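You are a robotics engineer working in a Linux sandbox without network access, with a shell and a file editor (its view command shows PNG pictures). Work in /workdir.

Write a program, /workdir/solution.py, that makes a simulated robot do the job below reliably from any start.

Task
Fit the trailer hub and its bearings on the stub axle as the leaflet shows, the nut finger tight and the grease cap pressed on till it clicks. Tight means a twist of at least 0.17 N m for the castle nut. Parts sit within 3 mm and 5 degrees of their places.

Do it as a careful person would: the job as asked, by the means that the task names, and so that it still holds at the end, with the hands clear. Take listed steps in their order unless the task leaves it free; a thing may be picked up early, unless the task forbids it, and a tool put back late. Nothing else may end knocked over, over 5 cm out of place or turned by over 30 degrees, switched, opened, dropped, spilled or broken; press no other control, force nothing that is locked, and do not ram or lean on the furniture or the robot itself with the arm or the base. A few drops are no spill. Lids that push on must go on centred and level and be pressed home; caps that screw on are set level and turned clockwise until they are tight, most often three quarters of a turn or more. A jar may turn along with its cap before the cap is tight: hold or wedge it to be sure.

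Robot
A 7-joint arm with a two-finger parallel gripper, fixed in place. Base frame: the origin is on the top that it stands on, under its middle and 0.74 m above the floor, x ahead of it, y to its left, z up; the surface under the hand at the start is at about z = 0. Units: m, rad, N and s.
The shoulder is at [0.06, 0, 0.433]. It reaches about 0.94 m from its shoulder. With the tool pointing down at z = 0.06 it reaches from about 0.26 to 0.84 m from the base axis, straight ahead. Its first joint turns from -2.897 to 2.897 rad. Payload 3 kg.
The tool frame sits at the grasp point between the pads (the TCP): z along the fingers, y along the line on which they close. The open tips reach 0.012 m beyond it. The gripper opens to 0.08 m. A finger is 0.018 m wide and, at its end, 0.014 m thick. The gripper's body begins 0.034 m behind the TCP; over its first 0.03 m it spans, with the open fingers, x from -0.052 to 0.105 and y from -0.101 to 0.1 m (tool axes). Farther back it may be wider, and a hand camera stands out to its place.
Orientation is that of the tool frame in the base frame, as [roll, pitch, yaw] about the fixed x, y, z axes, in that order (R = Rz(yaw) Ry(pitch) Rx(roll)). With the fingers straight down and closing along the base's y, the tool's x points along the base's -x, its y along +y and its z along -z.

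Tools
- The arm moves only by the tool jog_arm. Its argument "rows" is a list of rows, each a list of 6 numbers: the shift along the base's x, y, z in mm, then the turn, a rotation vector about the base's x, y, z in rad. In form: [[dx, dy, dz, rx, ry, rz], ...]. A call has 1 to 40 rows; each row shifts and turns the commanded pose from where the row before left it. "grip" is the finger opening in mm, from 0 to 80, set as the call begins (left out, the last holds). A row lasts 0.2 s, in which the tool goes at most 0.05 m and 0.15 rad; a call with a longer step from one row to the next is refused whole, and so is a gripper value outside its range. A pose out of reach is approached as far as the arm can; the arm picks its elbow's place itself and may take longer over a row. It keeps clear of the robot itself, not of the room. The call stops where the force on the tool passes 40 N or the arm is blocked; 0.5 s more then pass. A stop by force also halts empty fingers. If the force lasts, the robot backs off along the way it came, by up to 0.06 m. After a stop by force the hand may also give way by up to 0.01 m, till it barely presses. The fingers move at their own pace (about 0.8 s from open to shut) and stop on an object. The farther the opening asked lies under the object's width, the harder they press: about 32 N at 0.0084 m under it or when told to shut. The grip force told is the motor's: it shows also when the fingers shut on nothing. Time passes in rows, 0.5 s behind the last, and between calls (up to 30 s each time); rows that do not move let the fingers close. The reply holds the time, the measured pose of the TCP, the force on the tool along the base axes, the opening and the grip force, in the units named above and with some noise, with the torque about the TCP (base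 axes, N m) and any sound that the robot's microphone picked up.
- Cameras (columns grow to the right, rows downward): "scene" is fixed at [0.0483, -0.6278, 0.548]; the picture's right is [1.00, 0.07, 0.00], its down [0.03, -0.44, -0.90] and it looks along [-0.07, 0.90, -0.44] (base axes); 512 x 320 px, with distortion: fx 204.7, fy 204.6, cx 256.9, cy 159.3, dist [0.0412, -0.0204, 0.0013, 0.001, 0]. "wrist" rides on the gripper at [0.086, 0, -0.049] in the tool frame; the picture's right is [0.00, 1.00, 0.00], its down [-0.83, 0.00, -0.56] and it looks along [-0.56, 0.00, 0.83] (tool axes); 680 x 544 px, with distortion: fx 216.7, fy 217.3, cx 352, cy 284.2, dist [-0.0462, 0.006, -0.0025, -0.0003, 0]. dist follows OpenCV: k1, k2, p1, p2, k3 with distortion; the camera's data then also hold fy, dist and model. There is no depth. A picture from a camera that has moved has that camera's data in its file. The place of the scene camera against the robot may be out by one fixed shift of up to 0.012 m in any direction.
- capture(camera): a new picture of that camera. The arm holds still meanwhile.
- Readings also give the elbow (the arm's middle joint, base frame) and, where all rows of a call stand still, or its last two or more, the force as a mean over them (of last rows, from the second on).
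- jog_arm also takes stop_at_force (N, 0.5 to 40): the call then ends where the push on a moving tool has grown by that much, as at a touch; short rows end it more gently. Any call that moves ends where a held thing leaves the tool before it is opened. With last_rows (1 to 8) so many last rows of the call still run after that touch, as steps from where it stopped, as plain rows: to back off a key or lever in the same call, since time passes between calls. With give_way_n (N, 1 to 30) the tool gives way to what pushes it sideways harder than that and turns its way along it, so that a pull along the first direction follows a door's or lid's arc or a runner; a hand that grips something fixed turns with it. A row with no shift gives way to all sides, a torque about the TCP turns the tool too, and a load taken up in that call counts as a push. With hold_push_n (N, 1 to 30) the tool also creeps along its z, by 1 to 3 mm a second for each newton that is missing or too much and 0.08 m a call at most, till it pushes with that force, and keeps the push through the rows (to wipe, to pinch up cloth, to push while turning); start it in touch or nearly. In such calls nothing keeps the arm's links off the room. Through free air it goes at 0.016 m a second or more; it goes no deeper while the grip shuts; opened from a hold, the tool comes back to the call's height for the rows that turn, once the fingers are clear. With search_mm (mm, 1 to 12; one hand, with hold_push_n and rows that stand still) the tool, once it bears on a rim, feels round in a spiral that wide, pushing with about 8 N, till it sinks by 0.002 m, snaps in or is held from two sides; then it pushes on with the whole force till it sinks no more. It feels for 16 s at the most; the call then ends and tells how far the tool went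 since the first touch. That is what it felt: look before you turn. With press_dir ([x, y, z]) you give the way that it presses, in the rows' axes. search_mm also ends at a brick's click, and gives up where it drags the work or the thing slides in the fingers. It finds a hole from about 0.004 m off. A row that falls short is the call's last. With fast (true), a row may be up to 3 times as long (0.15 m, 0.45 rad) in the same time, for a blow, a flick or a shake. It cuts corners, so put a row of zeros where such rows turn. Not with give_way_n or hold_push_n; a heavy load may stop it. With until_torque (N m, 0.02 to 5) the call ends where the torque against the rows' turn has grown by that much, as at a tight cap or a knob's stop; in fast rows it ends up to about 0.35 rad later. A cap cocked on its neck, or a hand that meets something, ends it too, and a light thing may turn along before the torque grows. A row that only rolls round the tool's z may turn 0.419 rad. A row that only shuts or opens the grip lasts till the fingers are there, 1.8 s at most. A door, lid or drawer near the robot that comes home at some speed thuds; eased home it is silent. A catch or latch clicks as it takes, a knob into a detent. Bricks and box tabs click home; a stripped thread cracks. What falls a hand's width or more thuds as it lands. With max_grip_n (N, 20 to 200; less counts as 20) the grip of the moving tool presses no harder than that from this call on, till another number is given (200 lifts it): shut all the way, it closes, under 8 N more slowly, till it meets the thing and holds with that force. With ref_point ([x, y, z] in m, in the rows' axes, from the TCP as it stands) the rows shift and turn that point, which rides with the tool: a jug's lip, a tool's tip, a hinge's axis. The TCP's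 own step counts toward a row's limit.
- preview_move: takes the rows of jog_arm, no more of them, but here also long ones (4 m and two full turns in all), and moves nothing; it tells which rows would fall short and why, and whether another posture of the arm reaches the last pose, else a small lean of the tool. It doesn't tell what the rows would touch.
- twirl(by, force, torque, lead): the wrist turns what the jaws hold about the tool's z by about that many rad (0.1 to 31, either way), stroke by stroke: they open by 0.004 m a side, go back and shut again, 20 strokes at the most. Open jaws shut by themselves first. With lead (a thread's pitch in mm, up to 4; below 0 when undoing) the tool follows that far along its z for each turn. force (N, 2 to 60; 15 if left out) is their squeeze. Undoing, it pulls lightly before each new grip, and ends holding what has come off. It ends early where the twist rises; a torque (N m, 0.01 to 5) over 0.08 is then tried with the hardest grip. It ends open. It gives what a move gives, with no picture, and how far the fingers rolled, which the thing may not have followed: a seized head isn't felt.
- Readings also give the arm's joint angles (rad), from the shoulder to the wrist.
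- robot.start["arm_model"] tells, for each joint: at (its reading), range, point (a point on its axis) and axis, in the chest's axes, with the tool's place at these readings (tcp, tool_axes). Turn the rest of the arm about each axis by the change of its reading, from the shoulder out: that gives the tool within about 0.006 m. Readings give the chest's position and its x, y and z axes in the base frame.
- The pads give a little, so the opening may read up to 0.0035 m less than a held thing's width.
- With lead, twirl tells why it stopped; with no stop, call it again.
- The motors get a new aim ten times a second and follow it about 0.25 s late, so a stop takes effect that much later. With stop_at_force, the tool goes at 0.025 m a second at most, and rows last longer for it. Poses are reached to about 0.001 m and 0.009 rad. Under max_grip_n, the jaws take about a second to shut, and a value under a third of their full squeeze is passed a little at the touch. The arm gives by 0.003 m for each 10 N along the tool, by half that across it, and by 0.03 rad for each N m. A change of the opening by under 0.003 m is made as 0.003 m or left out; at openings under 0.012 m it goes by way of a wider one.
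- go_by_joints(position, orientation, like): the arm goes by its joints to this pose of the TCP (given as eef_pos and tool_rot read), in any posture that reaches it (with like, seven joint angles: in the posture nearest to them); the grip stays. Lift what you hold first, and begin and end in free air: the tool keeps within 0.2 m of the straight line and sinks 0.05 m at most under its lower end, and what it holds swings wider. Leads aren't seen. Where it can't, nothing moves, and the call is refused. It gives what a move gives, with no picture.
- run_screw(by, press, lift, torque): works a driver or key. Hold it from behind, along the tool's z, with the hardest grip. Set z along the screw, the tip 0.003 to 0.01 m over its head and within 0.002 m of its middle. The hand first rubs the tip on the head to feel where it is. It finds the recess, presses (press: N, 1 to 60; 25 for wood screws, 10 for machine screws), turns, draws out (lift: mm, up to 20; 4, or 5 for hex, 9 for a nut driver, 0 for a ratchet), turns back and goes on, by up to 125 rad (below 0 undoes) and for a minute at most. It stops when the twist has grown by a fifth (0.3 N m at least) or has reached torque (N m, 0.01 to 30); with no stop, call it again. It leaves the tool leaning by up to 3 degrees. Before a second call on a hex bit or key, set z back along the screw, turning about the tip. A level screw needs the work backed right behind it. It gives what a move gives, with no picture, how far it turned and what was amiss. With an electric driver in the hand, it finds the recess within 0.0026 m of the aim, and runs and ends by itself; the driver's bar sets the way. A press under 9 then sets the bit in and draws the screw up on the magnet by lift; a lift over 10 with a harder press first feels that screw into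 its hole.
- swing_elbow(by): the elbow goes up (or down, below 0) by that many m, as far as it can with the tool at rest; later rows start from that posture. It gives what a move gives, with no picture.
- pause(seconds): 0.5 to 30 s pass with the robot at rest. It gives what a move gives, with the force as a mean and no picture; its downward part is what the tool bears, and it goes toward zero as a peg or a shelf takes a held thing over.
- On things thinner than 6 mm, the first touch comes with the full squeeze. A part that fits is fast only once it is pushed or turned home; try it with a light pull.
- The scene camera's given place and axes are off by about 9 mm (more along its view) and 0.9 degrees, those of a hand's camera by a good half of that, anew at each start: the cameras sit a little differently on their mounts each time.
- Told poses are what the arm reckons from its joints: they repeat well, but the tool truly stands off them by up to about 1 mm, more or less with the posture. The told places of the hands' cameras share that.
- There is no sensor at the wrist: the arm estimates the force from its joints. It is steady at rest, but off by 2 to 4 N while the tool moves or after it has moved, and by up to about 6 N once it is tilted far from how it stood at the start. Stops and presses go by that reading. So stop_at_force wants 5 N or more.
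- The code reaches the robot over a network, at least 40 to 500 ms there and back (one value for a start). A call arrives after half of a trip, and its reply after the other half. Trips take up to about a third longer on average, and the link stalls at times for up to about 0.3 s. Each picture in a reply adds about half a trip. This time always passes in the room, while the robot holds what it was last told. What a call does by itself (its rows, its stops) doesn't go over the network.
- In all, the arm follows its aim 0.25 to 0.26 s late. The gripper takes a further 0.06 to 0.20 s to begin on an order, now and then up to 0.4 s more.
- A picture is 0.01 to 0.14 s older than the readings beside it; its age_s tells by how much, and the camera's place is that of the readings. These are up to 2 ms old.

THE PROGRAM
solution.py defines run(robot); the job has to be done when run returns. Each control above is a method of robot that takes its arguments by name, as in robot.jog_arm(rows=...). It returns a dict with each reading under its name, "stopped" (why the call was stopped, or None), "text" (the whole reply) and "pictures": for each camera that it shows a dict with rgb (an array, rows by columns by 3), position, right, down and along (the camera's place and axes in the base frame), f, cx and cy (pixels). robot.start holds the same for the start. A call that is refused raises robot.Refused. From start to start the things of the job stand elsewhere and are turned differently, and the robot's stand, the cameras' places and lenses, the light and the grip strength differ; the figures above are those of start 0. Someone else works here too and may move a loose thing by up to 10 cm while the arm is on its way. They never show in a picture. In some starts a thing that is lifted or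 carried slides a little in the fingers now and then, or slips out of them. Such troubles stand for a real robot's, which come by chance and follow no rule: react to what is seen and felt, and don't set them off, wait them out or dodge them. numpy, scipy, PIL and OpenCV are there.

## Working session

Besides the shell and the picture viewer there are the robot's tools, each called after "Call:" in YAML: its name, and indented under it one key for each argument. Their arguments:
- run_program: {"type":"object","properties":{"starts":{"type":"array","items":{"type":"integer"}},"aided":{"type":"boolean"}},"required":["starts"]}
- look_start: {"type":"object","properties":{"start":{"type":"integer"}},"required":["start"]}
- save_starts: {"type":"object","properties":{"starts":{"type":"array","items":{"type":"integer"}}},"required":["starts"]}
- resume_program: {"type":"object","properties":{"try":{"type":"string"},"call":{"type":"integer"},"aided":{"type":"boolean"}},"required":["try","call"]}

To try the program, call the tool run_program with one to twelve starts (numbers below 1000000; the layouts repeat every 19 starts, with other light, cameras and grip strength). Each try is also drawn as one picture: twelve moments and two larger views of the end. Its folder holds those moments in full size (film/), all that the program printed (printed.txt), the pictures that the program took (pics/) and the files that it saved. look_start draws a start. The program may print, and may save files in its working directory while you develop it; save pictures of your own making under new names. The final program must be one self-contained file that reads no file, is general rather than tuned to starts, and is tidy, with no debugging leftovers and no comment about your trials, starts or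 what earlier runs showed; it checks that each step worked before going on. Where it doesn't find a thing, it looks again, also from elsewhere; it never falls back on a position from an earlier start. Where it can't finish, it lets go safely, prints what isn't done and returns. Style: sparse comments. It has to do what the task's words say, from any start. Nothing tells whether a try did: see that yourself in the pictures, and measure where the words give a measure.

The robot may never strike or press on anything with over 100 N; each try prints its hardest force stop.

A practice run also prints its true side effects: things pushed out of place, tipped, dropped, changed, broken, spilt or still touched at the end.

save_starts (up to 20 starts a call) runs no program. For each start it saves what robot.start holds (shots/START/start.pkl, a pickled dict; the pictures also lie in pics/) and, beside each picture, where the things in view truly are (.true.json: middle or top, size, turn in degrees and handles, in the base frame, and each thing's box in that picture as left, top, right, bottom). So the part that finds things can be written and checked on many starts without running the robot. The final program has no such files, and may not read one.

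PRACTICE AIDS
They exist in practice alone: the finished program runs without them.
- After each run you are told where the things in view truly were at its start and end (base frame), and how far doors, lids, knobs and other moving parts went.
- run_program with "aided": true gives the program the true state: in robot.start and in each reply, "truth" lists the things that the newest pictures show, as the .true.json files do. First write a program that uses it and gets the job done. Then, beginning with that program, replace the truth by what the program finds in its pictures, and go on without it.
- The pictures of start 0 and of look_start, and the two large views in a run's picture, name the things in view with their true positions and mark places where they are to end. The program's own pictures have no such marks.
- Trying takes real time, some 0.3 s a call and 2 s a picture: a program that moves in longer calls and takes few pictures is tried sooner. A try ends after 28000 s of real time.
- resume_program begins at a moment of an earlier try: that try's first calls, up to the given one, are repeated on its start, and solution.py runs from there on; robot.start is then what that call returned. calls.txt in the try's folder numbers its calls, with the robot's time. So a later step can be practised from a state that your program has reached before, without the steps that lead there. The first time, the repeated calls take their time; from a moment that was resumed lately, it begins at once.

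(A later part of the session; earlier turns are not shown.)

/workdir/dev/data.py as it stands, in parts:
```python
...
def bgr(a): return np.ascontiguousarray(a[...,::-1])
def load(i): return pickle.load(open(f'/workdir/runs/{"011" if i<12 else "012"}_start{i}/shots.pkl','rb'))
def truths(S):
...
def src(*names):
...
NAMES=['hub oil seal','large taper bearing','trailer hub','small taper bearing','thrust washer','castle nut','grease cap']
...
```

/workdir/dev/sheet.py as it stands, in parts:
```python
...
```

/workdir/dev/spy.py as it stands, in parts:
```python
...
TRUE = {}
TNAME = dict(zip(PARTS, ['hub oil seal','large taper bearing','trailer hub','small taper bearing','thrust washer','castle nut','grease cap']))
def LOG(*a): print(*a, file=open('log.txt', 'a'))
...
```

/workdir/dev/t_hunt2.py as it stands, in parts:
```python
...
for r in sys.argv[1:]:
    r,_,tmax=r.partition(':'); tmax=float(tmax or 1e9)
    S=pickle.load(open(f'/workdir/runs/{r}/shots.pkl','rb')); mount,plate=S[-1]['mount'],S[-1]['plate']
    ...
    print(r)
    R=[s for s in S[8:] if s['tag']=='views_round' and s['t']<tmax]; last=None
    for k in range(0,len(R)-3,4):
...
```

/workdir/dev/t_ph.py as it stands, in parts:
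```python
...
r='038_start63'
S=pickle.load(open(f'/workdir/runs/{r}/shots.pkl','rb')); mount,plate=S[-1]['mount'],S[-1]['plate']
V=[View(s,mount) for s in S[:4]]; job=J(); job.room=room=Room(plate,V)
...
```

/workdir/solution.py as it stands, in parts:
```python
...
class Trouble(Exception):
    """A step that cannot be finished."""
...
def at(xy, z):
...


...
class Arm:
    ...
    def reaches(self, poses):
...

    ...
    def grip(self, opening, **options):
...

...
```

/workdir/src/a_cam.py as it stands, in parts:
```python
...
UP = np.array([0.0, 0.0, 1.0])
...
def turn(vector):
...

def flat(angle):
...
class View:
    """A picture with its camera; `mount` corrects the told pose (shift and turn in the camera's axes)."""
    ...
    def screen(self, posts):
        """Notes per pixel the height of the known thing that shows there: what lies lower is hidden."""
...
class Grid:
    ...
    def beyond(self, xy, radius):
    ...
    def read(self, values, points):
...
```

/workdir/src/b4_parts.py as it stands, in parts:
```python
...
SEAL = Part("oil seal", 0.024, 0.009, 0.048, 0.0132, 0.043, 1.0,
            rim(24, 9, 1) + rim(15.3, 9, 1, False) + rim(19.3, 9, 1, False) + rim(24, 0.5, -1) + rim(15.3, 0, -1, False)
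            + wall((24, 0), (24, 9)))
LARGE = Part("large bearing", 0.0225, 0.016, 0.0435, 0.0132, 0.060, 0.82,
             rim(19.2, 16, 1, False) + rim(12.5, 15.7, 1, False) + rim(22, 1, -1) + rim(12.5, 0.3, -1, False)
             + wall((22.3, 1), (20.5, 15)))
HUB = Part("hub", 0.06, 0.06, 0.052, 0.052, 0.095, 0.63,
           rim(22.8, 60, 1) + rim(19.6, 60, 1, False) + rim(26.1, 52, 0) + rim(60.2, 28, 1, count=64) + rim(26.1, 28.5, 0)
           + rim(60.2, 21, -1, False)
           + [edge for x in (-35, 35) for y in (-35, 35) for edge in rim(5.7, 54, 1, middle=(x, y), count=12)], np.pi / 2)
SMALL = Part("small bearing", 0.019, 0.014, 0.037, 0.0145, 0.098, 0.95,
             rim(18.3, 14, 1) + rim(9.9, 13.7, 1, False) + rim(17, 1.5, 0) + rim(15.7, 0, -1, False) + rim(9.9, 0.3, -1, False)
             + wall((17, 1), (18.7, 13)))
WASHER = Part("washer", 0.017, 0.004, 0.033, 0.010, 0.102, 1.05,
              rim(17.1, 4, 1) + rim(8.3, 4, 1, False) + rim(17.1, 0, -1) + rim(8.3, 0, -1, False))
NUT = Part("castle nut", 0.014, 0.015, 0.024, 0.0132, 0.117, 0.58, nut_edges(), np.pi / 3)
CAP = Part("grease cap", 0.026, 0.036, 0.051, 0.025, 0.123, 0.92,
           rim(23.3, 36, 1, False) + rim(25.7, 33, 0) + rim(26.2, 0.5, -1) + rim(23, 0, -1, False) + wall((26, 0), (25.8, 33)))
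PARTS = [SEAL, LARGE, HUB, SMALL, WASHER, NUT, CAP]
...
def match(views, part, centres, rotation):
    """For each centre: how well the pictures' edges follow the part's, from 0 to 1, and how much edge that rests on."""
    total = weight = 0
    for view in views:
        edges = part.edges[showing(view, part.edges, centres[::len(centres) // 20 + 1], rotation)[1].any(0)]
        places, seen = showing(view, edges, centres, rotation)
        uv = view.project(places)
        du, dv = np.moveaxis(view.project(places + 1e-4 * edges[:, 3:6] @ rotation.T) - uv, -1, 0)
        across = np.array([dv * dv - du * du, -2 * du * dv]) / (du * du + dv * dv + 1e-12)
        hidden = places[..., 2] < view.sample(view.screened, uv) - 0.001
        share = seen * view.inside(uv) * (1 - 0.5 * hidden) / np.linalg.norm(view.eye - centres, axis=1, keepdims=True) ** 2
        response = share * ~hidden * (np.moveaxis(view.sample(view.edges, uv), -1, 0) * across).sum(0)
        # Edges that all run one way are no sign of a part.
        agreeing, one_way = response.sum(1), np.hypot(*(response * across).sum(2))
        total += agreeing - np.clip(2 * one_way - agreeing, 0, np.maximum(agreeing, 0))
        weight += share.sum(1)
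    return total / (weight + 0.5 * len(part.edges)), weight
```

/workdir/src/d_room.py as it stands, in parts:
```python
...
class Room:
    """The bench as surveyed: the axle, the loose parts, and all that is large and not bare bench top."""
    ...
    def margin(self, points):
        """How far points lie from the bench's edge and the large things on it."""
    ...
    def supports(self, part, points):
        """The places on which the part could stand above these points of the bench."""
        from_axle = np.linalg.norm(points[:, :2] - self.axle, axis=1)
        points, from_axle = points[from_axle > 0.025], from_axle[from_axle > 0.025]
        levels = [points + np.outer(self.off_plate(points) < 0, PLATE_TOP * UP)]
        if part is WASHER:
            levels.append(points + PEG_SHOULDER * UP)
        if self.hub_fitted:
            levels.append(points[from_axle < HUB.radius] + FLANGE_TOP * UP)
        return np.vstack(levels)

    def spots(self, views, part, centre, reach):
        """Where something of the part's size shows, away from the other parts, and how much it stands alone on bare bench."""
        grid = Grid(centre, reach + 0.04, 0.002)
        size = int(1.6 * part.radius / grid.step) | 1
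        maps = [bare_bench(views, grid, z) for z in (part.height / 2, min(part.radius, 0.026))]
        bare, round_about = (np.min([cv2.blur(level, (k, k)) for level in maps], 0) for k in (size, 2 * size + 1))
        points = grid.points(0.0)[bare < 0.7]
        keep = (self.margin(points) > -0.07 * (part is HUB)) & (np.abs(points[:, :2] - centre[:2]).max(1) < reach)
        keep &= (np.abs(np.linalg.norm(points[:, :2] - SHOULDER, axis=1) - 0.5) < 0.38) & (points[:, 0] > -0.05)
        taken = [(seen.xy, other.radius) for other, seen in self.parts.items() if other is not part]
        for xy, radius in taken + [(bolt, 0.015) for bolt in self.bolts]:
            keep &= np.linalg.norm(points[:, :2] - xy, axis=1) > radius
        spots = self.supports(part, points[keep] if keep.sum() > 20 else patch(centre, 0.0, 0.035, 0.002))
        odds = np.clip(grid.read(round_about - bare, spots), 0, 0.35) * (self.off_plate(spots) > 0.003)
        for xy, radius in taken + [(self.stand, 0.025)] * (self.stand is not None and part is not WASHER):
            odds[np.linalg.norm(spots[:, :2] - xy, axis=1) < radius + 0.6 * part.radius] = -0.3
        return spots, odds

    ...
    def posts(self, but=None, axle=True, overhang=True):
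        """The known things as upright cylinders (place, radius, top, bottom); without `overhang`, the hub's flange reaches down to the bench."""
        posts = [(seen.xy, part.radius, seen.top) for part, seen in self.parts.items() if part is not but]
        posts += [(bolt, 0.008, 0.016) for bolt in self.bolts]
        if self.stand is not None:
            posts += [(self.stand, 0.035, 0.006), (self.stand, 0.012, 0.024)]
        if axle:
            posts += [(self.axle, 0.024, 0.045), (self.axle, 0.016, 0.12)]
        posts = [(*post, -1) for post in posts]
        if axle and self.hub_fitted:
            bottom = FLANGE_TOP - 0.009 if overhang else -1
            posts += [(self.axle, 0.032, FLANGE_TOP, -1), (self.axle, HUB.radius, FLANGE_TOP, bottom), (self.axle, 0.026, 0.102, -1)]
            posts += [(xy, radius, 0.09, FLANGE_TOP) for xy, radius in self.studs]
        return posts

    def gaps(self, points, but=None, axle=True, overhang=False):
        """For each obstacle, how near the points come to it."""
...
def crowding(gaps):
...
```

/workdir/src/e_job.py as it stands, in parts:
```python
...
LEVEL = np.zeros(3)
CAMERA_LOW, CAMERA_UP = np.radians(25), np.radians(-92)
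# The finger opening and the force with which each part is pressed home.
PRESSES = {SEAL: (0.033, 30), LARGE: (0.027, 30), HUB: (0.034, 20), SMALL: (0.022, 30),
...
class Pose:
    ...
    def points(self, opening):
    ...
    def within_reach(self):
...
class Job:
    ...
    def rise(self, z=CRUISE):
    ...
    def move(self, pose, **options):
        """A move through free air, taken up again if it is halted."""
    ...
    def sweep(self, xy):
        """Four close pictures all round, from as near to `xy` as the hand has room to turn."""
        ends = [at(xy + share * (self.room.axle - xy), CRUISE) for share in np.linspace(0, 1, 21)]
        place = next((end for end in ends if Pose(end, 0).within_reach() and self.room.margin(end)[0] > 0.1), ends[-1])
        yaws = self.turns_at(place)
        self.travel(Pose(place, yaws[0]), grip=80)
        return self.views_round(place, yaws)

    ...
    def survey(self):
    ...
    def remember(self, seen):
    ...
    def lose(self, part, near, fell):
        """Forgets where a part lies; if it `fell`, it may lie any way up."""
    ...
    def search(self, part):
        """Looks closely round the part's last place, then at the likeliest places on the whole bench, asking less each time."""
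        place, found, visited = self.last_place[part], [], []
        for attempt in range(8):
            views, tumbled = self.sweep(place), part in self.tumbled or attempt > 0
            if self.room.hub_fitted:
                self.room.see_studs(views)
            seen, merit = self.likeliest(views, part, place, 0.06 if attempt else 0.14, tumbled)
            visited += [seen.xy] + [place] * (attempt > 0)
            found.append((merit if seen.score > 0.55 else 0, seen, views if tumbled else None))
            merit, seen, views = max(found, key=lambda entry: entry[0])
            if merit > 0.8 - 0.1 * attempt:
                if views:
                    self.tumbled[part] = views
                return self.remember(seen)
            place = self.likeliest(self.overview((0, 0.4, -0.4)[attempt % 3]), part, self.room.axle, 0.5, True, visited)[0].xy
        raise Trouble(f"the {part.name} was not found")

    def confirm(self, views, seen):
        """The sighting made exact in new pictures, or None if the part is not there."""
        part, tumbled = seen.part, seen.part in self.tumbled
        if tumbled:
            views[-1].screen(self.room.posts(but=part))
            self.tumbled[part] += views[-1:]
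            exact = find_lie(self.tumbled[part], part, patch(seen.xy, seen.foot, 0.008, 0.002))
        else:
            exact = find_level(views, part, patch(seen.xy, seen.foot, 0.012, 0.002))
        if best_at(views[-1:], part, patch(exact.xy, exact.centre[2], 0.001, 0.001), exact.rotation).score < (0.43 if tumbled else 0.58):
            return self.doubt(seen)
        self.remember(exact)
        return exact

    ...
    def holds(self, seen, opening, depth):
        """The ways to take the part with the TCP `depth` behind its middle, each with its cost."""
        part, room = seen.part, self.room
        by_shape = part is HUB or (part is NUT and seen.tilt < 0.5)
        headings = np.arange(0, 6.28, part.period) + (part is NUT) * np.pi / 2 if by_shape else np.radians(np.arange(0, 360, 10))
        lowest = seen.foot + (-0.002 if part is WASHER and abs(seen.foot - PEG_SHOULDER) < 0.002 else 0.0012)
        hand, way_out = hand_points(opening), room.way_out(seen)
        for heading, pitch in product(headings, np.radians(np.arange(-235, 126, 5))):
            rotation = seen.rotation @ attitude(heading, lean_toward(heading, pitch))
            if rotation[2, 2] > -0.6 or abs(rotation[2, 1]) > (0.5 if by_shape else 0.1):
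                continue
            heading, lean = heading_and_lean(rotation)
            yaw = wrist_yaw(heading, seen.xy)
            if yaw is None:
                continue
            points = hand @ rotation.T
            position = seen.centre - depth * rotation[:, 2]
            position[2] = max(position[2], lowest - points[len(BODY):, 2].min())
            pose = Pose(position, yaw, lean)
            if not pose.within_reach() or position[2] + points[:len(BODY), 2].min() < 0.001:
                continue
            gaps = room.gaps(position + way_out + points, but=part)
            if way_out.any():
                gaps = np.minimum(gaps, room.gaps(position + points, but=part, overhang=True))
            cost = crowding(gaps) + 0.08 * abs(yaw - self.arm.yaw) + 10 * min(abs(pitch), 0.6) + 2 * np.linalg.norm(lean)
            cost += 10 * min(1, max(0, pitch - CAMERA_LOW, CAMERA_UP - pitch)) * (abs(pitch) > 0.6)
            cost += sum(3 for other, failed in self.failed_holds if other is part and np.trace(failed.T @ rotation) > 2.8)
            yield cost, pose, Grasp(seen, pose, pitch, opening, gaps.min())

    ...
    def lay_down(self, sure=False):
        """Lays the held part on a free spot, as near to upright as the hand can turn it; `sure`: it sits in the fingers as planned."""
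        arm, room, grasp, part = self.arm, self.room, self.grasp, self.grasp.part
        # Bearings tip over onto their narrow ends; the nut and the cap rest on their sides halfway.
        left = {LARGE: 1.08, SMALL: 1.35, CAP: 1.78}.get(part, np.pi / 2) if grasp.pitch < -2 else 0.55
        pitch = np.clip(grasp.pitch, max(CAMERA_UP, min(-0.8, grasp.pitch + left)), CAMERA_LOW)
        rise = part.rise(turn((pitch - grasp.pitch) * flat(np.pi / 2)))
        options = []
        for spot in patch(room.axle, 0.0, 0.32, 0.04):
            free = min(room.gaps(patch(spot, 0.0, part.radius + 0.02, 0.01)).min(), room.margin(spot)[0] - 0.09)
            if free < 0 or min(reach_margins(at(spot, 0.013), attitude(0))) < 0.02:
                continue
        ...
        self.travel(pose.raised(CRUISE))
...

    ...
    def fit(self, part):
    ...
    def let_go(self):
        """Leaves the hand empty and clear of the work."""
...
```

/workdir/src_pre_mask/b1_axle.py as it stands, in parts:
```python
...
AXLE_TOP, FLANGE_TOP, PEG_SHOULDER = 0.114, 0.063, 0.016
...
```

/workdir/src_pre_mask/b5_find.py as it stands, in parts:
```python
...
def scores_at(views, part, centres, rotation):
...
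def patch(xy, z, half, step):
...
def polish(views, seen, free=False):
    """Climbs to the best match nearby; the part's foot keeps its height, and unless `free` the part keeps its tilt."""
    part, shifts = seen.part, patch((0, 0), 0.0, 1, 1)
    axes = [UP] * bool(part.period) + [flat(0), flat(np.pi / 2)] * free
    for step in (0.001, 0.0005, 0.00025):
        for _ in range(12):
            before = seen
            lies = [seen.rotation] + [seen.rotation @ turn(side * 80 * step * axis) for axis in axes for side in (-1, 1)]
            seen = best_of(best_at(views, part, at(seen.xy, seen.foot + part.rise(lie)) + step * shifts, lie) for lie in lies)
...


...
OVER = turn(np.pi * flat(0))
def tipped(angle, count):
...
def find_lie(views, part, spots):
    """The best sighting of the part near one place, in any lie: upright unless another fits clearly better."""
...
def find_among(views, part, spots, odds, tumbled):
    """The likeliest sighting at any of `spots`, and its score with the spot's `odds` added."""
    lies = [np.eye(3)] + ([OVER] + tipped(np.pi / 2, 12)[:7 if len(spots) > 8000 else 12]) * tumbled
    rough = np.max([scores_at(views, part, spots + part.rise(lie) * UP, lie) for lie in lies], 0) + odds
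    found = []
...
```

View /workdir/dev/o.png

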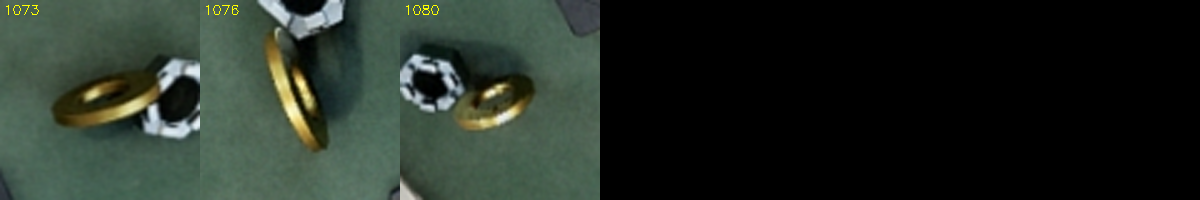

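```bash
cd /workdir && cat > dev/slips.py <<'E'
import sys,re; sys.path.insert(0,'/workdir/dev')
from data import *
rows=[]
for f in sorted(sum((glob.glob('/workdir/runs/%s_*/log.txt'%p) for p in sys.argv[1:]),[])):
    L=open(f).read(); ev=re.findall(r'! ([\d.]+) .*?held thing left the tool.*?\[([^\]]*)\]',L)
    if not ev: continue
    S=pickle.load(open(f.replace('log.txt','shots.pkl'),'rb'))
    for t,p in ev:
        t=float(t); p=np.array(p.split(),float); nx=[s for s in S if s['t']>t][:16]
        if not nx or nx[0]['tag']!='views_round': rows.append(('?',f.split('/')[-2],t,p[2],0,0,0)); continue
        tr=truths(nx).get(nx[0]['part'])
        rows.append((nx[0]['part'][:12],f.split('/')[-2],t,p[2],tr and tr['tilt'],tr and round(1000*np.linalg.norm(np.array(tr['centre'][:2])-p[:2])),tr and tr['centre'][2]))
last=None
for r in sorted(rows):
    if r[0]!=last: print('\n'+r[0],end=': '); last=r[0]
    print('%s z%.2f tilt %s d%s h%s;'%(r[1].split('start')[1],r[3],r[4],r[5],r[6]),end=' ')
E
python dev/slips.py 026 031 032 036 041
```

```text
?: 78 z0.14 tilt 0 d0 h0; 95 z0.01 tilt 0 d0 h0; 105 z0.15 tilt 0 d0 h0; 
castle nut: 63 z0.14 tilt 180 d128 h0.018; 77 z0.14 tilt 90 d200 h0.012; 90 z0.09 tilt 0 d2 h0.008; 103 z0.14 tilt 90 d163 h0.012; 
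grease cap: 56 z0.16 tilt 91 d224 h0.026; 72 z0.16 tilt 180 d117 h0.018; 
large taper : 103 z0.14 tilt 0 d12 h0.008; 
small taper : 53 z0.14 tilt 0 d5 h0.007; 53 z0.10 tilt 0 d8 h0.007; 65 z0.14 tilt 0 d13 h0.007; 105 z0.14 tilt 0 d8 h0.007; 113 z0.09 tilt 0 d17 h0.007; 113 z0.14 tilt 0 d41 h0.007; 
thrust washe: 68 z0.14 tilt 0 d68 h0.002; 68 z0.14 tilt 0 d27 h0.002; 80 z0.12 tilt 180 d45 h0.002; 90 z0.10 tilt 0 d1 h0.018; 90 z0.13 tilt 12 d37 h0.006; 92 z0.14 tilt 0 d1 h0.018; 93 z0.14 tilt 0 d46 h0.002; 104 z0.12 tilt 45 d9 h0.019; 104 z0.12 tilt 90 d84 h0.016; 
trailer hub: 68 z0.18 tilt 0 d144 h0.03; 72 z0.15 tilt 0 d6 h0.03; 
```

```bash
cd /workdir && cp -r src src_v041 && python - <<'E'
def sub(f,a,b):
    s=open(f).read(); assert s.count(a)==1,(f,a,s.count(a)); open(f,'w').write(s.replace(a,b))
f='src/b5_find.py'
sub(f,'''    """Climbs to the best match nearby; the part's foot keeps its height, and unless `free` the part keeps its tilt."""
    part, shifts = seen.part, patch((0, 0), 0.0, 1, 1)
    axes = [UP] * bool(part.period) + [flat(0), flat(np.pi / 2)] * free
''','''    """Climbs to the best match nearby; the part's foot keeps its height, and if `free` a part not on its side may change its tilt."""
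    part, shifts = seen.part, patch((0, 0), 0.0, 1, 1)
    on_side = abs(seen.tilt - np.pi / 2) < 0.01
    axes = [UP] if on_side else [seen.rotation[:, 2]] * bool(part.period) + [flat(0), flat(np.pi / 2)] * free
''')
sub(f,'[seen.rotation @ turn(side * 80 * step * axis) for','[turn(side * 80 * step * axis) @ seen.rotation for')
sub(f,'''    lies = [np.eye(3)] + ([OVER] + tipped(np.pi / 2, 12)[:7 if len(spots) > 8000 else 12]) * tumbled
''','''    others = tipped(np.pi / 2, 24)[:12] if part is WASHER else [OVER] + tipped(np.pi / 2, 12)
    lies = [np.eye(3)] + others * tumbled
''')
f='src/d_room.py'
sub(f,'''        if part is WASHER:
            levels.append(points + PEG_SHOULDER * UP)
''','''        if self.stand is not None:
            near = points[np.linalg.norm(points[:, :2] - self.stand, axis=1) < 0.035]
            levels += [near + z * UP for z in np.linspace(0.003, PEG_SHOULDER, 5)]
        elif part is WASHER:
            levels.append(points + PEG_SHOULDER * UP)
''')
sub(f,'(self.stand, 0.012, 0.024)]','(self.stand, 0.011, PEG_SHOULDER), (self.stand, 0.007, 0.024)]')
sub(f,'[bare < 0.7]','[bare < (0.85 if part is WASHER else 0.7)]')
f='src/e_job.py'
sub(f,'(0.43 if tumbled else 0.58)','(0.2 if tumbled else 0.58)')
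sub(f,'np.arange(-235, 126, 5)','np.arange(-195, 165, 5)')
sub(f,'''            cost = crowding(gaps) + 0.08 * abs(yaw - self.arm.yaw) + 10 * min(abs(pitch), 0.6) + 2 * np.linalg.norm(lean)
            cost += 10 * min(1, max(0, pitch - CAMERA_LOW, CAMERA_UP - pitch)) * (abs(pitch) > 0.6)
''','''            cost = crowding(gaps) + 10 * (gaps.min() < 0) + 0.08 * abs(yaw - self.arm.yaw) + 2 * np.linalg.norm(lean)
            cost += 10 * min(abs(pitch), 0.6) + 6 * max(0, pitch - CAMERA_LOW, BACK_LOW - pitch)
''')
sub(f,'''CAMERA_LOW, CAMERA_UP = np.radians(25), np.radians(-92)
''','''# The leans at which the hand's camera and its back come down to the bench, and the utmost lean.
CAMERA_LOW, BACK_LOW, CAMERA_UP = np.radians([25, -46, -92])
''')
sub(f,'''{LARGE: 1.08, SMALL: 1.35, CAP: 1.78}.get(part, np.pi / 2) if''','''{LARGE: 1.08, SMALL: 1.35, NUT: 1.88}.get(part, np.pi / 2) if''')
sub(f,'min(-0.8, grasp.pitch + left)','min(BACK_LOW, grasp.pitch + left)')
E
python - <<'E'
s=open('/workdir/dev/t_hunt2.py').read()
s=s.replace("r,_,tmax=r.partition(':'); tmax=float(tmax or 1e9)","r,tmin,tmax=r.split(':'); tmin,tmax=float(tmin),float(tmax)").replace("and s['t']<tmax]","and tmin<s['t']<tmax]")
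open('/workdir/dev/t_hunt2.py','w').write(s)
E
export OMP_NUM_THREADS=1; (python dev/t_hunt2.py 041_start103:495:785 032_start77:440:550 037_start97:390:480 036_start90:390:460 > /tmp/h1.txt 2>&1 &) ; timeout 575 python dev/t_hunt2.py 041_start104:320:680 041_start104:1061:1280 > /tmp/h2.txt 2>&1; cat /tmp/h1.txt /tmp/h2.txt | cut -c1-90
```

```text
041_start103
   506.9 castl low 0.53/0.81 tilt 90 ([-1.0, -0.0, 0.0], 90) 13s
   591.6 castl low 1.33/1.66 tilt 180 [0.527 0.366 0.008] 2s
   667.1 castl low 1.36/1.67 tilt 180 ([1.0, -1.0, -0.0], 180) 2s
   744.8 castl low 0.66/0.99 tilt 90 ([0.0, -0.0, 0.0], 90) 7s
   771.5 castl low 0.71/1.06 tilt 90 ([0.0, -0.0, 0.0], 90) 19s
032_start77
   440.1 castl low 0.69/0.18 tilt 149 ([66.0, -140.0, 5.0], 0) 19s
   479.4 castl low 0.58/0.22 tilt 180 ([229.0, -257.0, 5.0], 90) 15s
   504.6 castl high 0.81/1.08 tilt 90 ([-0.0, 0.0, 0.0], 90) 27s
037_start97
   397.8 washe low 0.13/0.12 tilt 90 ([-66.0, 23.0, 53.0], 90) 10s
   423.2 washe high 0.42/0.66 tilt 12 ([132.0, 92.0, -15.0], 90) 39s
   465.2 washe low 0.77/0.75 tilt 90 ([-5.0, -3.0, -1.0], 90) 22s
036_start90
   398.8 washe low 0.94/1.22 tilt 0 ([2.0, 0.0, 0.0], 0) 9s
   447.6 washe low 0.99/1.25 tilt 13 ([2.0, -0.0, -0.0], 12) 8s
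041_start104
   331.1 washe low 0.84/0.96 tilt 44 ([2.0, -1.0, 1.0], 45) 27s
   376.1 washe low 0.83/1.03 tilt 46 ([1.0, -1.0, -2.0], 43) 27s
   400.9 washe high 0.76/0.96 tilt 46 ([0.0, -1.0, -2.0], 43) 41s
   442.0 washe low 0.85/1.03 tilt 41 ([1.0, -1.0, -0.0], 43) 25s
   486.1 washe low 0.97/1.16 tilt 39 ([1.0, -1.0, -2.0], 35) 9s
   511.5 washe high 0.93/1.12 tilt 38 ([1.0, -0.0, -2.0], 35) 39s
   551.1 washe low 0.77/0.97 tilt 24 ([1.0, -0.0, 1.0], 35) 25s
   578.0 washe high 0.99/1.18 tilt 27 ([1.0, -1.0, 2.0], 35) 23s
   621.5 washe low 0.12/0.02 tilt 0 ([-33.0, -250.0, 48.0], 35) 9s
   665.6 washe low 1.04/1.24 tilt 16 ([1.0, -1.0, -1.0], 16) 8s
041_start104
   1073.0 washe low 0.31/0.57 tilt 0 ([-65.0, -36.0, -1.0], 90) 20s
   1098.7 washe high 0.33/0.51 tilt 15 ([-55.0, -41.0, -10.0], 90) 32s
   1139.1 washe low 0.14/0.05 tilt 15 ([-176.0, -225.0, -1.0], 90) 9s
   1163.4 washe high 0.34/0.63 tilt 0 ([-66.0, -31.0, 2.0], 90) 35s
   1205.0 washe low 0.03/0.14 tilt 90 ([-70.0, -161.0, 1.0], 90) 8s
   1226.6 washe high 0.60/0.73 tilt 90 ([1.0, 0.0, 1.0], 90) 32s
   1268.7 washe low 0.35/0.45 tilt 19 ([-59.0, -33.0, 4.0], 90) 19s
```

```bash
cd /workdir && sed -i 's/seen.score > 0.55 else 0/seen.score > 0.45 else 0/' src/e_job.py && cat > dev/t_rough.py <<'E'
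import sys,time; sys.path.insert(0,'/workdir/dev')
from data import *
globals().update(src())
P=dict(zip(NAMES,PARTS))
r,t0=sys.argv[1],float(sys.argv[2])
S=pickle.load(open(f'/workdir/runs/{r}/shots.pkl','rb')); mount,plate=S[-1]['mount'],S[-1]['plate']
V=[View(s,mount) for s in S[:4]]; room=Room(plate,V)
class J(Job):
    def __init__(s): s.last_place={}; s.let_down=[]
job=J(); job.room=room
for part in (HUB, WASHER, SEAL, CAP, LARGE, SMALL, NUT):
    s,m=find_among(V,part,*room.spots(V,part,room.axle,0.44),False); job.remember(s); room.clutter &= room.grid.beyond(s.xy, part.radius + 0.025)
ss=[s for s in S if s['t']>=t0 and s['tag']=='views_round'][:4]; part=P[ss[0]['part']]; V=[View(s,mount) for s in ss]; t=truths(ss)[ss[0]['part']]; c=np.array(t['centre'])
room.hub_fitted=PARTS.index(part)>2
for o in PARTS[:PARTS.index(part)+1]: room.parts.pop(o,None)
for v in V: v.screen(room.posts(but=part))
spots,odds=room.spots(V,part,ss[0]['p'],0.14); d=np.linalg.norm(spots[:,:2]-c[:2],axis=1)
print(len(spots),'near true',(d<0.004).sum(),'odds',odds[d<0.004].round(2),'clutter',room.grid.read(room.clutter,c[None]),'margin',room.margin(c))
x=find_lie(V,part,patch(c,0,0.004,0.002)); print('true',x.score,np.degrees(x.tilt),x.centre-c,[round(float(match([v],part,x.centre[None],x.rotation)[0][0]),2) for v in V])
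lies=[np.eye(3)]+tipped(np.pi/2,24)[:12]
rough=np.max([scores_at(V,part,spots+part.rise(l)*UP,l) for l in lies],0)
print('rough true',rough[d<0.004].max() if (d<0.004).any() else None,'best',rough.max(),spots[rough.argmax()])
E
python dev/t_rough.py 041_start104 1070;  python dev/t_rough.py 041_start104 1265; python dev/t_rough.py 037_start97 395
```

```text
5532 near true 13 odds [0.09 0.11 0.13 0.08 0.09 0.1  0.12 0.08 0.09 0.1  0.11 0.1  0.1 ] clutter [0.] margin [0.0804823]
true 0.3052543235135621 89.99999999999999 [ 0.0015  -0.00075  0.0011 ] [0.27, 0.24, 0.57, 0.0]
rough true 0.20762703999277585 best 0.2923321571074968 [0.2977  0.5455  0.01275]
7324 near true 1 odds [0.06] clutter [0.] margin [0.0804823]
true 0.34343802235870863 89.99999999999999 [ 0.0015 -0.0005  0.0011] [0.15, 0.59, 0.7, 0.08]
rough true 0.20696607302720335 best 0.3075428628007304 [0.3046 0.5461 0.016 ]
6639 near true 23 odds [0. 0. 0. 0. 0. 0. 0. 0. 0. 0. 0. 0. 0. 0. 0. 0. 0. 0. 0. 0. 0. 0. 0.] clutter [0.] margin [0.16947847]
true 0.10151969209164607 57.42048909611742 [ 0.         -0.004      -0.01157867] [0.0, 0.0, 0.0, 0.27]
rough true 0.04186140057730265 best 0.08419159540411827 [0.4943 0.3022 0.009 ]
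```

```bash
cd /workdir && python - <<'E'
def sub(f,a,b):
    s=open(f).read(); assert s.count(a)==1,(f,a,s.count(a)); open(f,'w').write(s.replace(a,b))
sub('src/b4_parts.py','''        # Edges that all run one way are no sign of a part.
        agreeing, one_way = response.sum(1), np.hypot(*(response * across).sum(2))
        total += agreeing - np.clip(2 * one_way - agreeing, 0, np.maximum(agreeing, 0))
''','''        # Edges that run one way more than the part's own do are no sign of it.
        agreeing, one_way = response.sum(1), np.hypot(*(response * across).sum(2))
        own = np.clip(np.hypot(*(share * across).sum(2)) / (share.sum(1) + 1e-9) + 0.1, 0.5, 0.95)
        total += agreeing - np.clip((one_way - own * agreeing) / (1 - own), 0, np.maximum(agreeing, 0))
''')
E
export OMP_NUM_THREADS=1; python dev/t_rough.py 041_start104 1070;  python dev/t_rough.py 041_start104 1265; (python dev/t_hunt2.py 041_start103:495:520 041_start103:740:785 041_start104:1061:1090 041_start104:1220:1280 > /tmp/h1.txt 2>&1 &) ; timeout 500 python dev/t_hunt2.py 038_start63:0:710 > /tmp/h2.txt 2>&1; cat /tmp/h1.txt /tmp/h2.txt | cut -c1-90
```

```text
5532 near true 13 odds [0.09 0.11 0.13 0.08 0.09 0.1  0.12 0.08 0.09 0.1  0.11 0.1  0.1 ] clutter [0.] margin [0.0804823]
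true 0.46387037190628616 89.99999999999999 [ 0.0015  -0.00075  0.0011 ] [0.38, 0.6, 0.57, 0.01]
rough true 0.31928148084170127 best 0.31928148084170127 [0.3657 0.5775 0.    ]
7324 near true 1 odds [0.06] clutter [0.] margin [0.0804823]
true 0.49518862900804095 89.99999999999999 [ 0.0015 -0.0005  0.0011] [0.4, 0.68, 0.7, 0.3]
rough true 0.23953989615423962 best 0.3075428628007304 [0.3046 0.5461 0.016 ]
041_start103
   506.9 castl low 0.53/0.81 tilt 90 ([-1.0, -0.0, 0.0], 90) 11s
041_start103
   744.8 castl low 0.66/0.99 tilt 90 ([0.0, -0.0, 0.0], 90) 5s
   771.5 castl low 0.71/1.06 tilt 90 ([0.0, -0.0, 0.0], 90) 13s
041_start104
   1073.0 washe low 0.31/0.57 tilt 0 ([-65.0, -36.0, -1.0], 90) 16s
038_start63
   458.9 castl low 0.63/0.58 tilt 180 ([2.0, -0.0, -1.0], 180) 8s
   486.4 castl high 0.32/0.23 tilt 90 ([81.0, 37.0, 3.0], 180) 22s
   524.4 castl low 0.27/0.20 tilt 90 ([8.0, -60.0, 3.0], 180) 10s
   553.6 castl high 0.78/0.73 tilt 180 ([0.0, -0.0, -1.0], 180) 19s
   593.1 castl low 0.28/0.04 tilt 130 ([94.0, -53.0, 59.0], 180) 10s
   621.5 castl high 0.35/0.25 tilt 144 ([428.0, -457.0, -5.0], 180) 22s
   662.0 castl low 0.65/0.60 tilt 180 ([0.0, 0.0, -1.0], 180) 10s
   698.1 castl low 0.34/0.32 tilt 90 ([-3.0, -42.0, 3.0], 180) 11s
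```

```bash
cd /workdir && python - <<'E'
def sub(f,a,b):
    s=open(f).read(); assert s.count(a)==1,(f,a,s.count(a)); open(f,'w').write(s.replace(a,b))
sub('src/d_room.py','''        for xy, radius in taken + [(self.stand, 0.025)] * (self.stand is not None and part is not WASHER):
            odds[np.linalg.norm(spots[:, :2] - xy, axis=1) < radius + 0.6 * part.radius] = -0.3
''','''        if self.stand is not None:
            odds[np.linalg.norm(spots[:, :2] - self.stand, axis=1) < 0.038] = 0.05 if part is WASHER else -0.2
        for xy, radius in taken:
            odds[np.linalg.norm(spots[:, :2] - xy, axis=1) < radius + 0.6 * part.radius] = -0.3
''')
sub('src/e_job.py','seen.score > 0.45 else 0','seen.score > 0.4 else 0')
E
cat > dev/drops.py <<'E'

import os
N = int(os.getcwd().split('start')[-1]); RNG = np.random.default_rng(N)
BUDGET = {WASHER: 4, NUT: 4, CAP: 3}
class Episode(BaseException): pass
EP = dict(t=None, sweeps=0, lays=0, picks=0, broken=False, trail='')
_thread, _sweep, _lay, _lik, _pick = Job.thread_on, Job.sweep, Job.lay_down, Job.likeliest, Job.pick
def end(job, what):
    if EP['t'] is not None: LOG('EP', job.waiting[0].name, what, 't %.0f-%.0f' % (EP['t'], job.arm.reply['t']), EP['trail'])
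    EP.update(t=None, sweeps=0, trail='')
def sweep(self, xy):
    EP['sweeps'] += 1
    if EP['t'] and EP['sweeps'] > 9: raise Trouble('test limit')
    v = _sweep(self, xy); t = TRUE.get(TNAME[self.waiting[0]]); EP['trail'] += ' s%s' % (t['tilt'] if t else '?')
    return v
def lay_down(self, sure=False):
    EP['trail'] += ' L%.0f' % np.degrees(self.grasp.pitch); return _lay(self, sure)
def pick(self, part):
    _pick(self, part); EP['trail'] += '' if self.grasp else ' X'
def thread_on(self):
    part, arm = self.grasp.part, self.arm
    t = TRUE.get(TNAME[part]); tilt = t and t['tilt']
    end(self, 'OK' if part in (WASHER, SEAL) or tilt is None or abs(tilt - abs(np.degrees(self.grasp.pitch))) < 30 else 'WRONG %s' % tilt)
    if BUDGET.get(part, 0):
        BUDGET[part] -= 1; z = RNG.uniform(0.09, 0.125); self.rise(0.13)
        for _ in range(20):
            lean = RNG.uniform(0.15, 0.8) * flat(RNG.uniform(0, 6.28)); pose = Pose(at(arm.position, z), arm.yaw, lean)
            if pose.within_reach() and self.room.gaps(pose.points(0.05)).min() > 0.005 and arm.reaches([tuple(pose)]): self.move(pose); break
        arm.grip(part.width + 0.012); self.grasp = None
        LOG('  DROP', part.name, arm.reply['t'], arm.position.round(3), '%.2f' % np.linalg.norm(arm.lean)); EP.update(t=arm.reply['t'], sweeps=0, trail='')
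        self.lose(part, arm.position, fell=True); raise Episode
    if EP['broken']: raise Trouble('skip')
    return _thread(self)
Job.thread_on, Job.sweep, Job.lay_down, Job.pick = thread_on, sweep, lay_down, pick
def main(job):
    job.survey()
    while job.waiting:
        try: job.fit(job.waiting[0])
        except Episode: job.failed_holds, job.let_down = [], []; continue
        except Trouble as e:
            end(job, 'FAIL %s' % e); EP['broken'] = True; LOG('TROUBLE', e); job.let_go()
        job.room.hub_fitted |= job.waiting.pop(0) is HUB
    job.let_go()
E
cat src/*.py dev/spy.py dev/drops.py > solution.py; python -c "import ast;ast.parse(open('solution.py').read())"
```

```text
(no output)
```

Call:
run_program:
  starts: [115,116,117,118,119,120]
  aided: true

```text
start 115: the program ran to its end; ended at 2193 s after 908 calls; force stops 0; side effects: none; picture: runs/042_start115/film.png
truly, at the start (base frame, m): hub oil seal middle [0.584, 0.483, 0.005], turned -87.0 degrees; large taper bearing middle [0.566, 0.326, 0.008], turned 165.0 degrees; trailer hub middle [0.439, 0.038, 0.03], turned -153.0 degrees; small taper bearing middle [0.616, 0.265, 0.007], turned -81.0 degrees; thrust washer middle [0.706, 0.281, 0.018], turned -135.0 degrees; castle nut middle [0.813, 0.266, 0.008], turned -23.0 degrees; grease cap middle [0.639, 0.076, 0.018], turned -5.0 degrees
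truly, at the end (base frame, m):

start 116: the program ran to its end; ended at 2658 s after 1236 calls; force stops 0; side effects: none; picture: runs/042_start116/film.png
truly, at the start (base frame, m): hub oil seal middle [0.773, 0.267, 0.005], turned -64.0 degrees; large taper bearing middle [0.464, 0.41, 0.008], turned -132.0 degrees; trailer hub middle [0.375, 0.122, 0.03], turned -67.0 degrees; small taper bearing middle [0.69, 0.223, 0.007], turned 137.0 degrees; thrust washer middle [0.706, 0.352, 0.018], turned -135.0 degrees; castle nut middle [0.553, 0.095, 0.008], turned -63.0 degrees; grease cap middle [0.605, 0.427, 0.018], turned 80.0 degrees; hub leaflet middle [0.675, -0.015, 0.133], turned -135.0 degrees
truly, at the end (base frame, m): trailer hub middle [0.52, 0.257, 0.065], turned -67.0 degrees; grease cap middle [0.52, 0.257, 0.105], turned -49.0 degrees; hub leaflet middle [0.675, -0.015, 0.133], turned -135.0 degrees

start 117: the program ran to its end; ended at 2054 s after 855 calls; force stops 3, the hardest at 40 N; side effects: none; picture: runs/042_start117/film.png
truly, at the start (base frame, m): hub oil seal middle [0.527, -0.042, 0.005], turned 29.0 degrees; large taper bearing middle [0.596, -0.175, 0.008], turned -54.0 degrees; trailer hub middle [0.176, -0.186, 0.03], turned 116.0 degrees; small taper bearing middle [0.459, -0.324, 0.007], turned 56.0 degrees; thrust washer middle [0.548, -0.25, 0.018], turned 180.0 degrees; castle nut middle [0.454, -0.216, 0.008], turned -142.0 degrees; grease cap middle [0.469, -0.135, 0.018], turned 132.0 degrees
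truly, at the end (base frame, m): trailer hub middle [0.349, -0.185, 0.065], turned 114.0 degrees; small taper bearing middle [0.35, -0.185, 0.091], turned -101.0 degrees; thrust washer middle [0.35, -0.185, 0.1], turned 27.0 degrees; castle nut middle [0.477, -0.131, 0.008], turned 94.0 degrees; grease cap middle [0.552, -0.026, 0.018], turned 153.0 degrees

start 118: the program ran to its end; ended at 2946 s after 1111 calls; force stops 0; side effects: none; picture: runs/042_start118/film.png
truly, at the start (base frame, m): hub oil seal middle [0.386, -0.047, 0.005], turned -132.0 degrees; large taper bearing middle [0.546, 0.001, 0.008], turned -116.0 degrees; trailer hub middle [0.231, -0.213, 0.03], turned -130.0 degrees; small taper bearing middle [0.381, -0.309, 0.007], turned 23.0 degrees; thrust washer middle [0.548, -0.25, 0.018], turned 180.0 degrees; castle nut middle [0.508, -0.201, 0.008], turned 67.0 degrees; grease cap middle [0.489, -0.321, 0.018], turned 0.0 degrees; hub leaflet middle [0.258, -0.514, 0.133], turned -178.0 degrees
truly, at the end (base frame, m): trailer hub middle [0.35, -0.184, 0.065], turned -130.0 degrees; grease cap middle [0.35, -0.184, 0.105], turned -88.0 degrees; hub leaflet middle [0.258, -0.514, 0.133], turned -178.0 degrees

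start 119: the program ran to its end; ended at 2142 s after 845 calls; force stops 0; side effects: wh washer on the floor; picture: runs/042_start119/film.png
truly, at the start (base frame, m): hub oil seal middle [0.415, 0.355, 0.005], turned 108.0 degrees; large taper bearing middle [0.634, 0.252, 0.008], turned 124.0 degrees; trailer hub middle [0.254, -0.073, 0.03], turned -108.0 degrees; small taper bearing middle [0.384, 0.238, 0.007], turned -163.0 degrees; thrust washer middle [0.6, 0.175, 0.018], turned -135.0 degrees; castle nut middle [0.443, -0.03, 0.008], turned -67.0 degrees; grease cap middle [0.52, 0.126, 0.018], turned 150.0 degrees; hub leaflet middle [0.598, -0.133, 0.133], turned -149.0 degrees
truly, at the end (base frame, m): trailer hub middle [0.414, 0.081, 0.065], turned -108.0 degrees; small taper bearing middle [0.414, 0.081, 0.091], turned -163.0 degrees; castle nut middle [0.653, 0.362, 0.008], turned -115.0 degrees; hub leaflet middle [0.598, -0.133, 0.133], turned -149.0 degrees

start 120: the program ran to its end; ended at 2174 s after 915 calls; force stops 0; side effects: none; picture: runs/042_start120/film.png
truly, at the start (base frame, m): hub oil seal middle [0.122, 0.547, 0.005], turned 43.0 degrees; large taper bearing middle [0.392, 0.505, 0.008], turned 22.0 degrees; trailer hub middle [0.337, 0.185, 0.03], turned 99.0 degrees; small taper bearing middle [0.215, 0.54, 0.007], turned -124.0 degrees; thrust washer middle [0.3, 0.548, 0.018], turned -90.0 degrees; castle nut middle [0.065, 0.397, 0.008], turned -76.0 degrees; grease cap middle [0.328, 0.315, 0.018], turned -110.0 degrees; hub leaflet middle [0.572, 0.373, 0.133], turned -88.0 degrees
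truly, at the end (base frame, m): trailer hub middle [0.235, 0.35, 0.065], turned 99.0 degrees; grease cap middle [0.235, 0.35, 0.105], turned 19.0 degrees; hub leaflet middle [0.573, 0.372, 0.133], turned -88.0 degrees
```

```bash
cd /workdir; for d in runs/042_*; do echo == $d; grep "^EP\|TROUBLE\|Error" $d/log.txt | sed 's/^EP //; s/castle //; s/grease //'; done
```

```text
== runs/042_start115
washer OK t 384-433  s180
washer OK t 438-496  s180
washer OK t 502-555  s180
washer OK t 560-612  s180
nut OK t 730-1004  s180 L-155 s90 s90 L-65 s0
nut FAIL test limit t 1010-1221  s? X s? X s? X s? X s? X s? X s? X s? X s?
TROUBLE test limit
cap OK t 1284-1785  s? s? X s? X s? X s? X s? L50 s?
cap FAIL test limit t 1791-2169  s? s? X s? X s? X s? X s? s? X s? s?
TROUBLE test limit
== runs/042_start116
washer OK t 313-358  s180
washer OK t 412-458  s180
washer OK t 463-521  s180
nut OK t 578-628  s0
nut OK t 633-820  s90 L90 s90 L-85 s0
nut OK t 825-942  s0 s0
nut OK t 947-1134  s180 L-155 s116 L-115 s0
cap OK t 1351-1880  s180 L-155 s? L-155 s91 L-70 s? L-155 s? L-155 s? L-155 s91 L-75 s0
cap OK t 1885-2228  s? L-155 s180 L-155 s180 L-155 s91 L-75 s0 X
cap OK t 2233-2618  s? L-155 s180 L-155 s? L-155 s180 L-155 s91 L-75 s0
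== runs/042_start117
washer OK t 636-679  s0
washer OK t 685-729  s0
washer OK t 735-780  s0
washer OK t 786-834  s180
nut OK t 952-1000  s0
nut FAIL test limit t 1006-1703  s0 s0 s0 s0 s0 s0 X X X s0 s0 s0
TROUBLE test limit
cap OK t 1818-1882  s0 X
cap OK t 1888-1966  s0 X
cap OK t 1971-2028  s0 X
TROUBLE skip
== runs/042_start118
washer OK t 367-1117  s0 X s0 X s0 X s0 X s0 X s0 X s0 X s0
washer OK t 1122-1210  s0
washer OK t 1216-1273  s0
washer OK t 1279-1338  s0
nut OK t 1424-1564  s16 L0 s0
nut OK t 1570-1627  s0
nut OK t 1633-1785  s90 L45 s0
nut OK t 1791-2003  s90 s90 L-65 s0
cap OK t 2244-2465  s180 L-155 s91 L-65 s0
cap OK t 2471-2846  s180 L-155 s180 L-155 s180 L-155 s91 L-65 s0
cap OK t 2852-2901  s0
== runs/042_start119
washer FAIL the washer was not found t 353-912  s90 s90 s90 s90 s90 s90 s90 s90
TROUBLE the washer was not found
nut OK t 1020-1156  s90 L-80 s0
nut OK t 1161-1208  s0
nut OK t 1213-1256  s0
nut OK t 1261-1370  s90 L-65 s0
TROUBLE skip
cap OK t 1418-1474  s0
cap OK t 1480-1538  s0
cap FAIL the grease cap was not found t 1543-2110  s91 s91 s91 s91 s91 s91 s91 s91
TROUBLE the cap was not found
== runs/042_start120
washer OK t 387-449  s180
washer OK t 455-510  s180
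washer OK t 515-569  s?
washer OK t 574-670  s180 X s?
nut OK t 725-831  s0 L15 s0
nut OK t 837-883  s0
nut OK t 889-1085  s90 s90 L85 s0
nut OK t 1090-1317  s? L-155 s90 L-65 s0
cap OK t 1539-1610  s0 X
cap OK t 1616-1829  s180 L-155 s91 L-60 s0 X X
cap OK t 1835-2134  s? L-155 s? L-155 s91 L-65 s0 X
```

```bash
cd /workdir && cat > dev/ep.sh <<'E'
#!/bin/sh
# ep.sh RUN t0 t1
awk -v a=$2 -v b=$3 '/^[0-9]+ /{t=$1} /DROP/{for(i=1;i<=NF;i++) if($i ~ /^[0-9]+\.[0-9]+$/){t=$i;break}} t>=a && t<=b' /workdir/runs/$1/log.txt | grep -v "^    [a-z]\|overview\|unwound\|^EP" | sed 's/castle //; s/grease //; s/likeliest merit/M/; s/ true tilt/ tt/; s/plan_grasp/G/; s/\] \[.*[0-9]\]$/]/; s/stopped in row [0-9]*: //; s/; the comm.*one//' | cut -c1-112
E
echo 115; sh dev/ep.sh 042_start115 1005 1085; sh dev/ep.sh 042_start115 1283 1400; echo 117; sh dev/ep.sh 042_start117 1000 1120; sh dev/ep.sh 042_start117 1330 1500;  sh dev/ep.sh 042_start117 1817 1883
```

```text
115
  DROP nut 1010.5 [0.601 0.426 0.114] 0.56
1040 sweep [0.601 0.426 0.155]
1040 M 1.54 nut sc 1.42 tilt 178 at [0.747, 0.531, 0.008]
1040 pick FAILED nut
1062 sweep [0.69  0.445 0.155]
1062 M 1.72 nut sc 1.52 tilt 180 at [0.747, 0.531, 0.008]
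1062 pick FAILED nut
1078 sweep [0.69  0.444 0.154]
1078 M 1.57 nut sc 1.52 tilt 180 at [0.747, 0.53, 0.008]
1078 pick FAILED nut
  DROP cap 1283.6 [0.638 0.076 0.121] 0.41
1301 sweep [0.614 0.098 0.155]
1301 M 0.78 cap sc 0.73 tilt 90 at [0.62, -0.005, 0.026]
1331 M 0.36 cap sc 0.57 tilt 90 at [0.619, -0.006, 0.026]
1374 sweep [0.584 0.062 0.155]
1374 M 0.88 cap sc 0.71 tilt 90 at [0.62, -0.005, 0.026]
1374 G gap -0.059 yaw 0.73 pitch 1.40 lean 0.17 open 14 depth 7
1389 G gap -0.059 yaw 0.73 pitch 1.40 lean 0.17 open 14 depth 7
   creep approach False [-0.4  0.1 11.3] 0.0937 [-0.5, -0.5, 0.7]
117
1000 pick nut width 0.0237 force 17.0 offset [-0.6  0.1  5.7]
  DROP nut 1005.7 [ 0.514 -0.196  0.12 ] 0.58
1021 sweep [ 0.514 -0.196  0.155]
1021 M 0.39 nut sc 0.25 tilt 156 at [0.415, -0.081, 0.012] err [-61.6, 50.1, 3.8] tt 0
1058 M 0.40 nut sc 0.78 tilt 126 at [0.544, -0.254, 0.014] err [67.3, -122.7, 6.3] tt 0
1104 sweep [ 0.544 -0.254  0.156] [ 0.2  0.6 -0.7  2.2  0.7  0.6  1. ]
1104 M 0.33 nut sc 0.56 tilt 180 at [0.54, -0.255, 0.008] err [63.1, -123.7, -0.5] tt 0
1344 sweep [ 0.377 -0.136  0.155]
1344 M 0.24 nut sc 0.17 tilt 136 at [0.435, -0.092, 0.014] err [-42.4, 39.3, 5.7] tt 0
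1375 M 0.36 nut sc 0.41 tilt 90 at [0.393, -0.221, 0.075] err [-83.9, -90.5, 67.1] tt 0
1414 sweep [ 0.393 -0.222  0.155]
1414 M 0.24 nut sc 0.30 tilt 90 at [0.382, -0.243, 0.021] err [-94.9, -112.2, 13.1] tt 0
1414 G gap 0.000 yaw 0.99 pitch -2.97 lean 0.17 open 8 depth 13
1432 G gap 0.001 yaw 0.85 pitch 1.48 lean 0.84 open 8 depth 12
1464 confirm nut sc 0.49 tilt 180 at [0.54, -0.254, 0.008] err [62.6, -123.2, -0.5] tt 0
1464 pick FAILED nut
1467 G gap 0.002 yaw 0.88 pitch -3.14 lean 0.00 open 8 depth 13
1471 G gap 0.002 yaw 0.88 pitch -3.14 lean 0.00 open 8 depth 12
1477 confirm nut sc 0.52 tilt 149 at [0.546, -0.252, 0.012] err [69.1, -121.2, 4.5] tt 0
1477 pick FAILED nut
1481 G gap 0.002 yaw -1.84 pitch -2.44 lean 0.19 open 8 depth 13
1490 G gap 0.002 yaw -1.84 pitch -2.44 lean 0.21 open 8 depth 12
1496 confirm None
1496 pick FAILED nut
  DROP cap 1818.4 [ 0.435 -0.098  0.107] 0.21
1833 sweep [ 0.435 -0.098  0.155]
1833 M 1.25 cap sc 0.92 tilt 180 at [0.462, -0.053, 0.018] err [-0.9, -0.6, 0.0] tt 0
1833 G gap 0.029 yaw 3.10 pitch -2.71 lean 0.44 open 14 depth 7
1847 G gap 0.029 yaw 3.10 pitch -2.71 lean 0.44 open 14 depth 7
1852 confirm cap sc 0.99 tilt 0 at [0.462, -0.052, 0.018] err [-0.6, -0.4, 0.0] tt 0
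1852 pick FAILED cap
1863 confirm cap sc 0.98 tilt 0 at [0.463, -0.052, 0.018] err [-0.4, -0.1, 0.0] tt 0
1882 pick cap width 0.0507 force 16.8 offset [ 0.2 -0.8  6.7]
```

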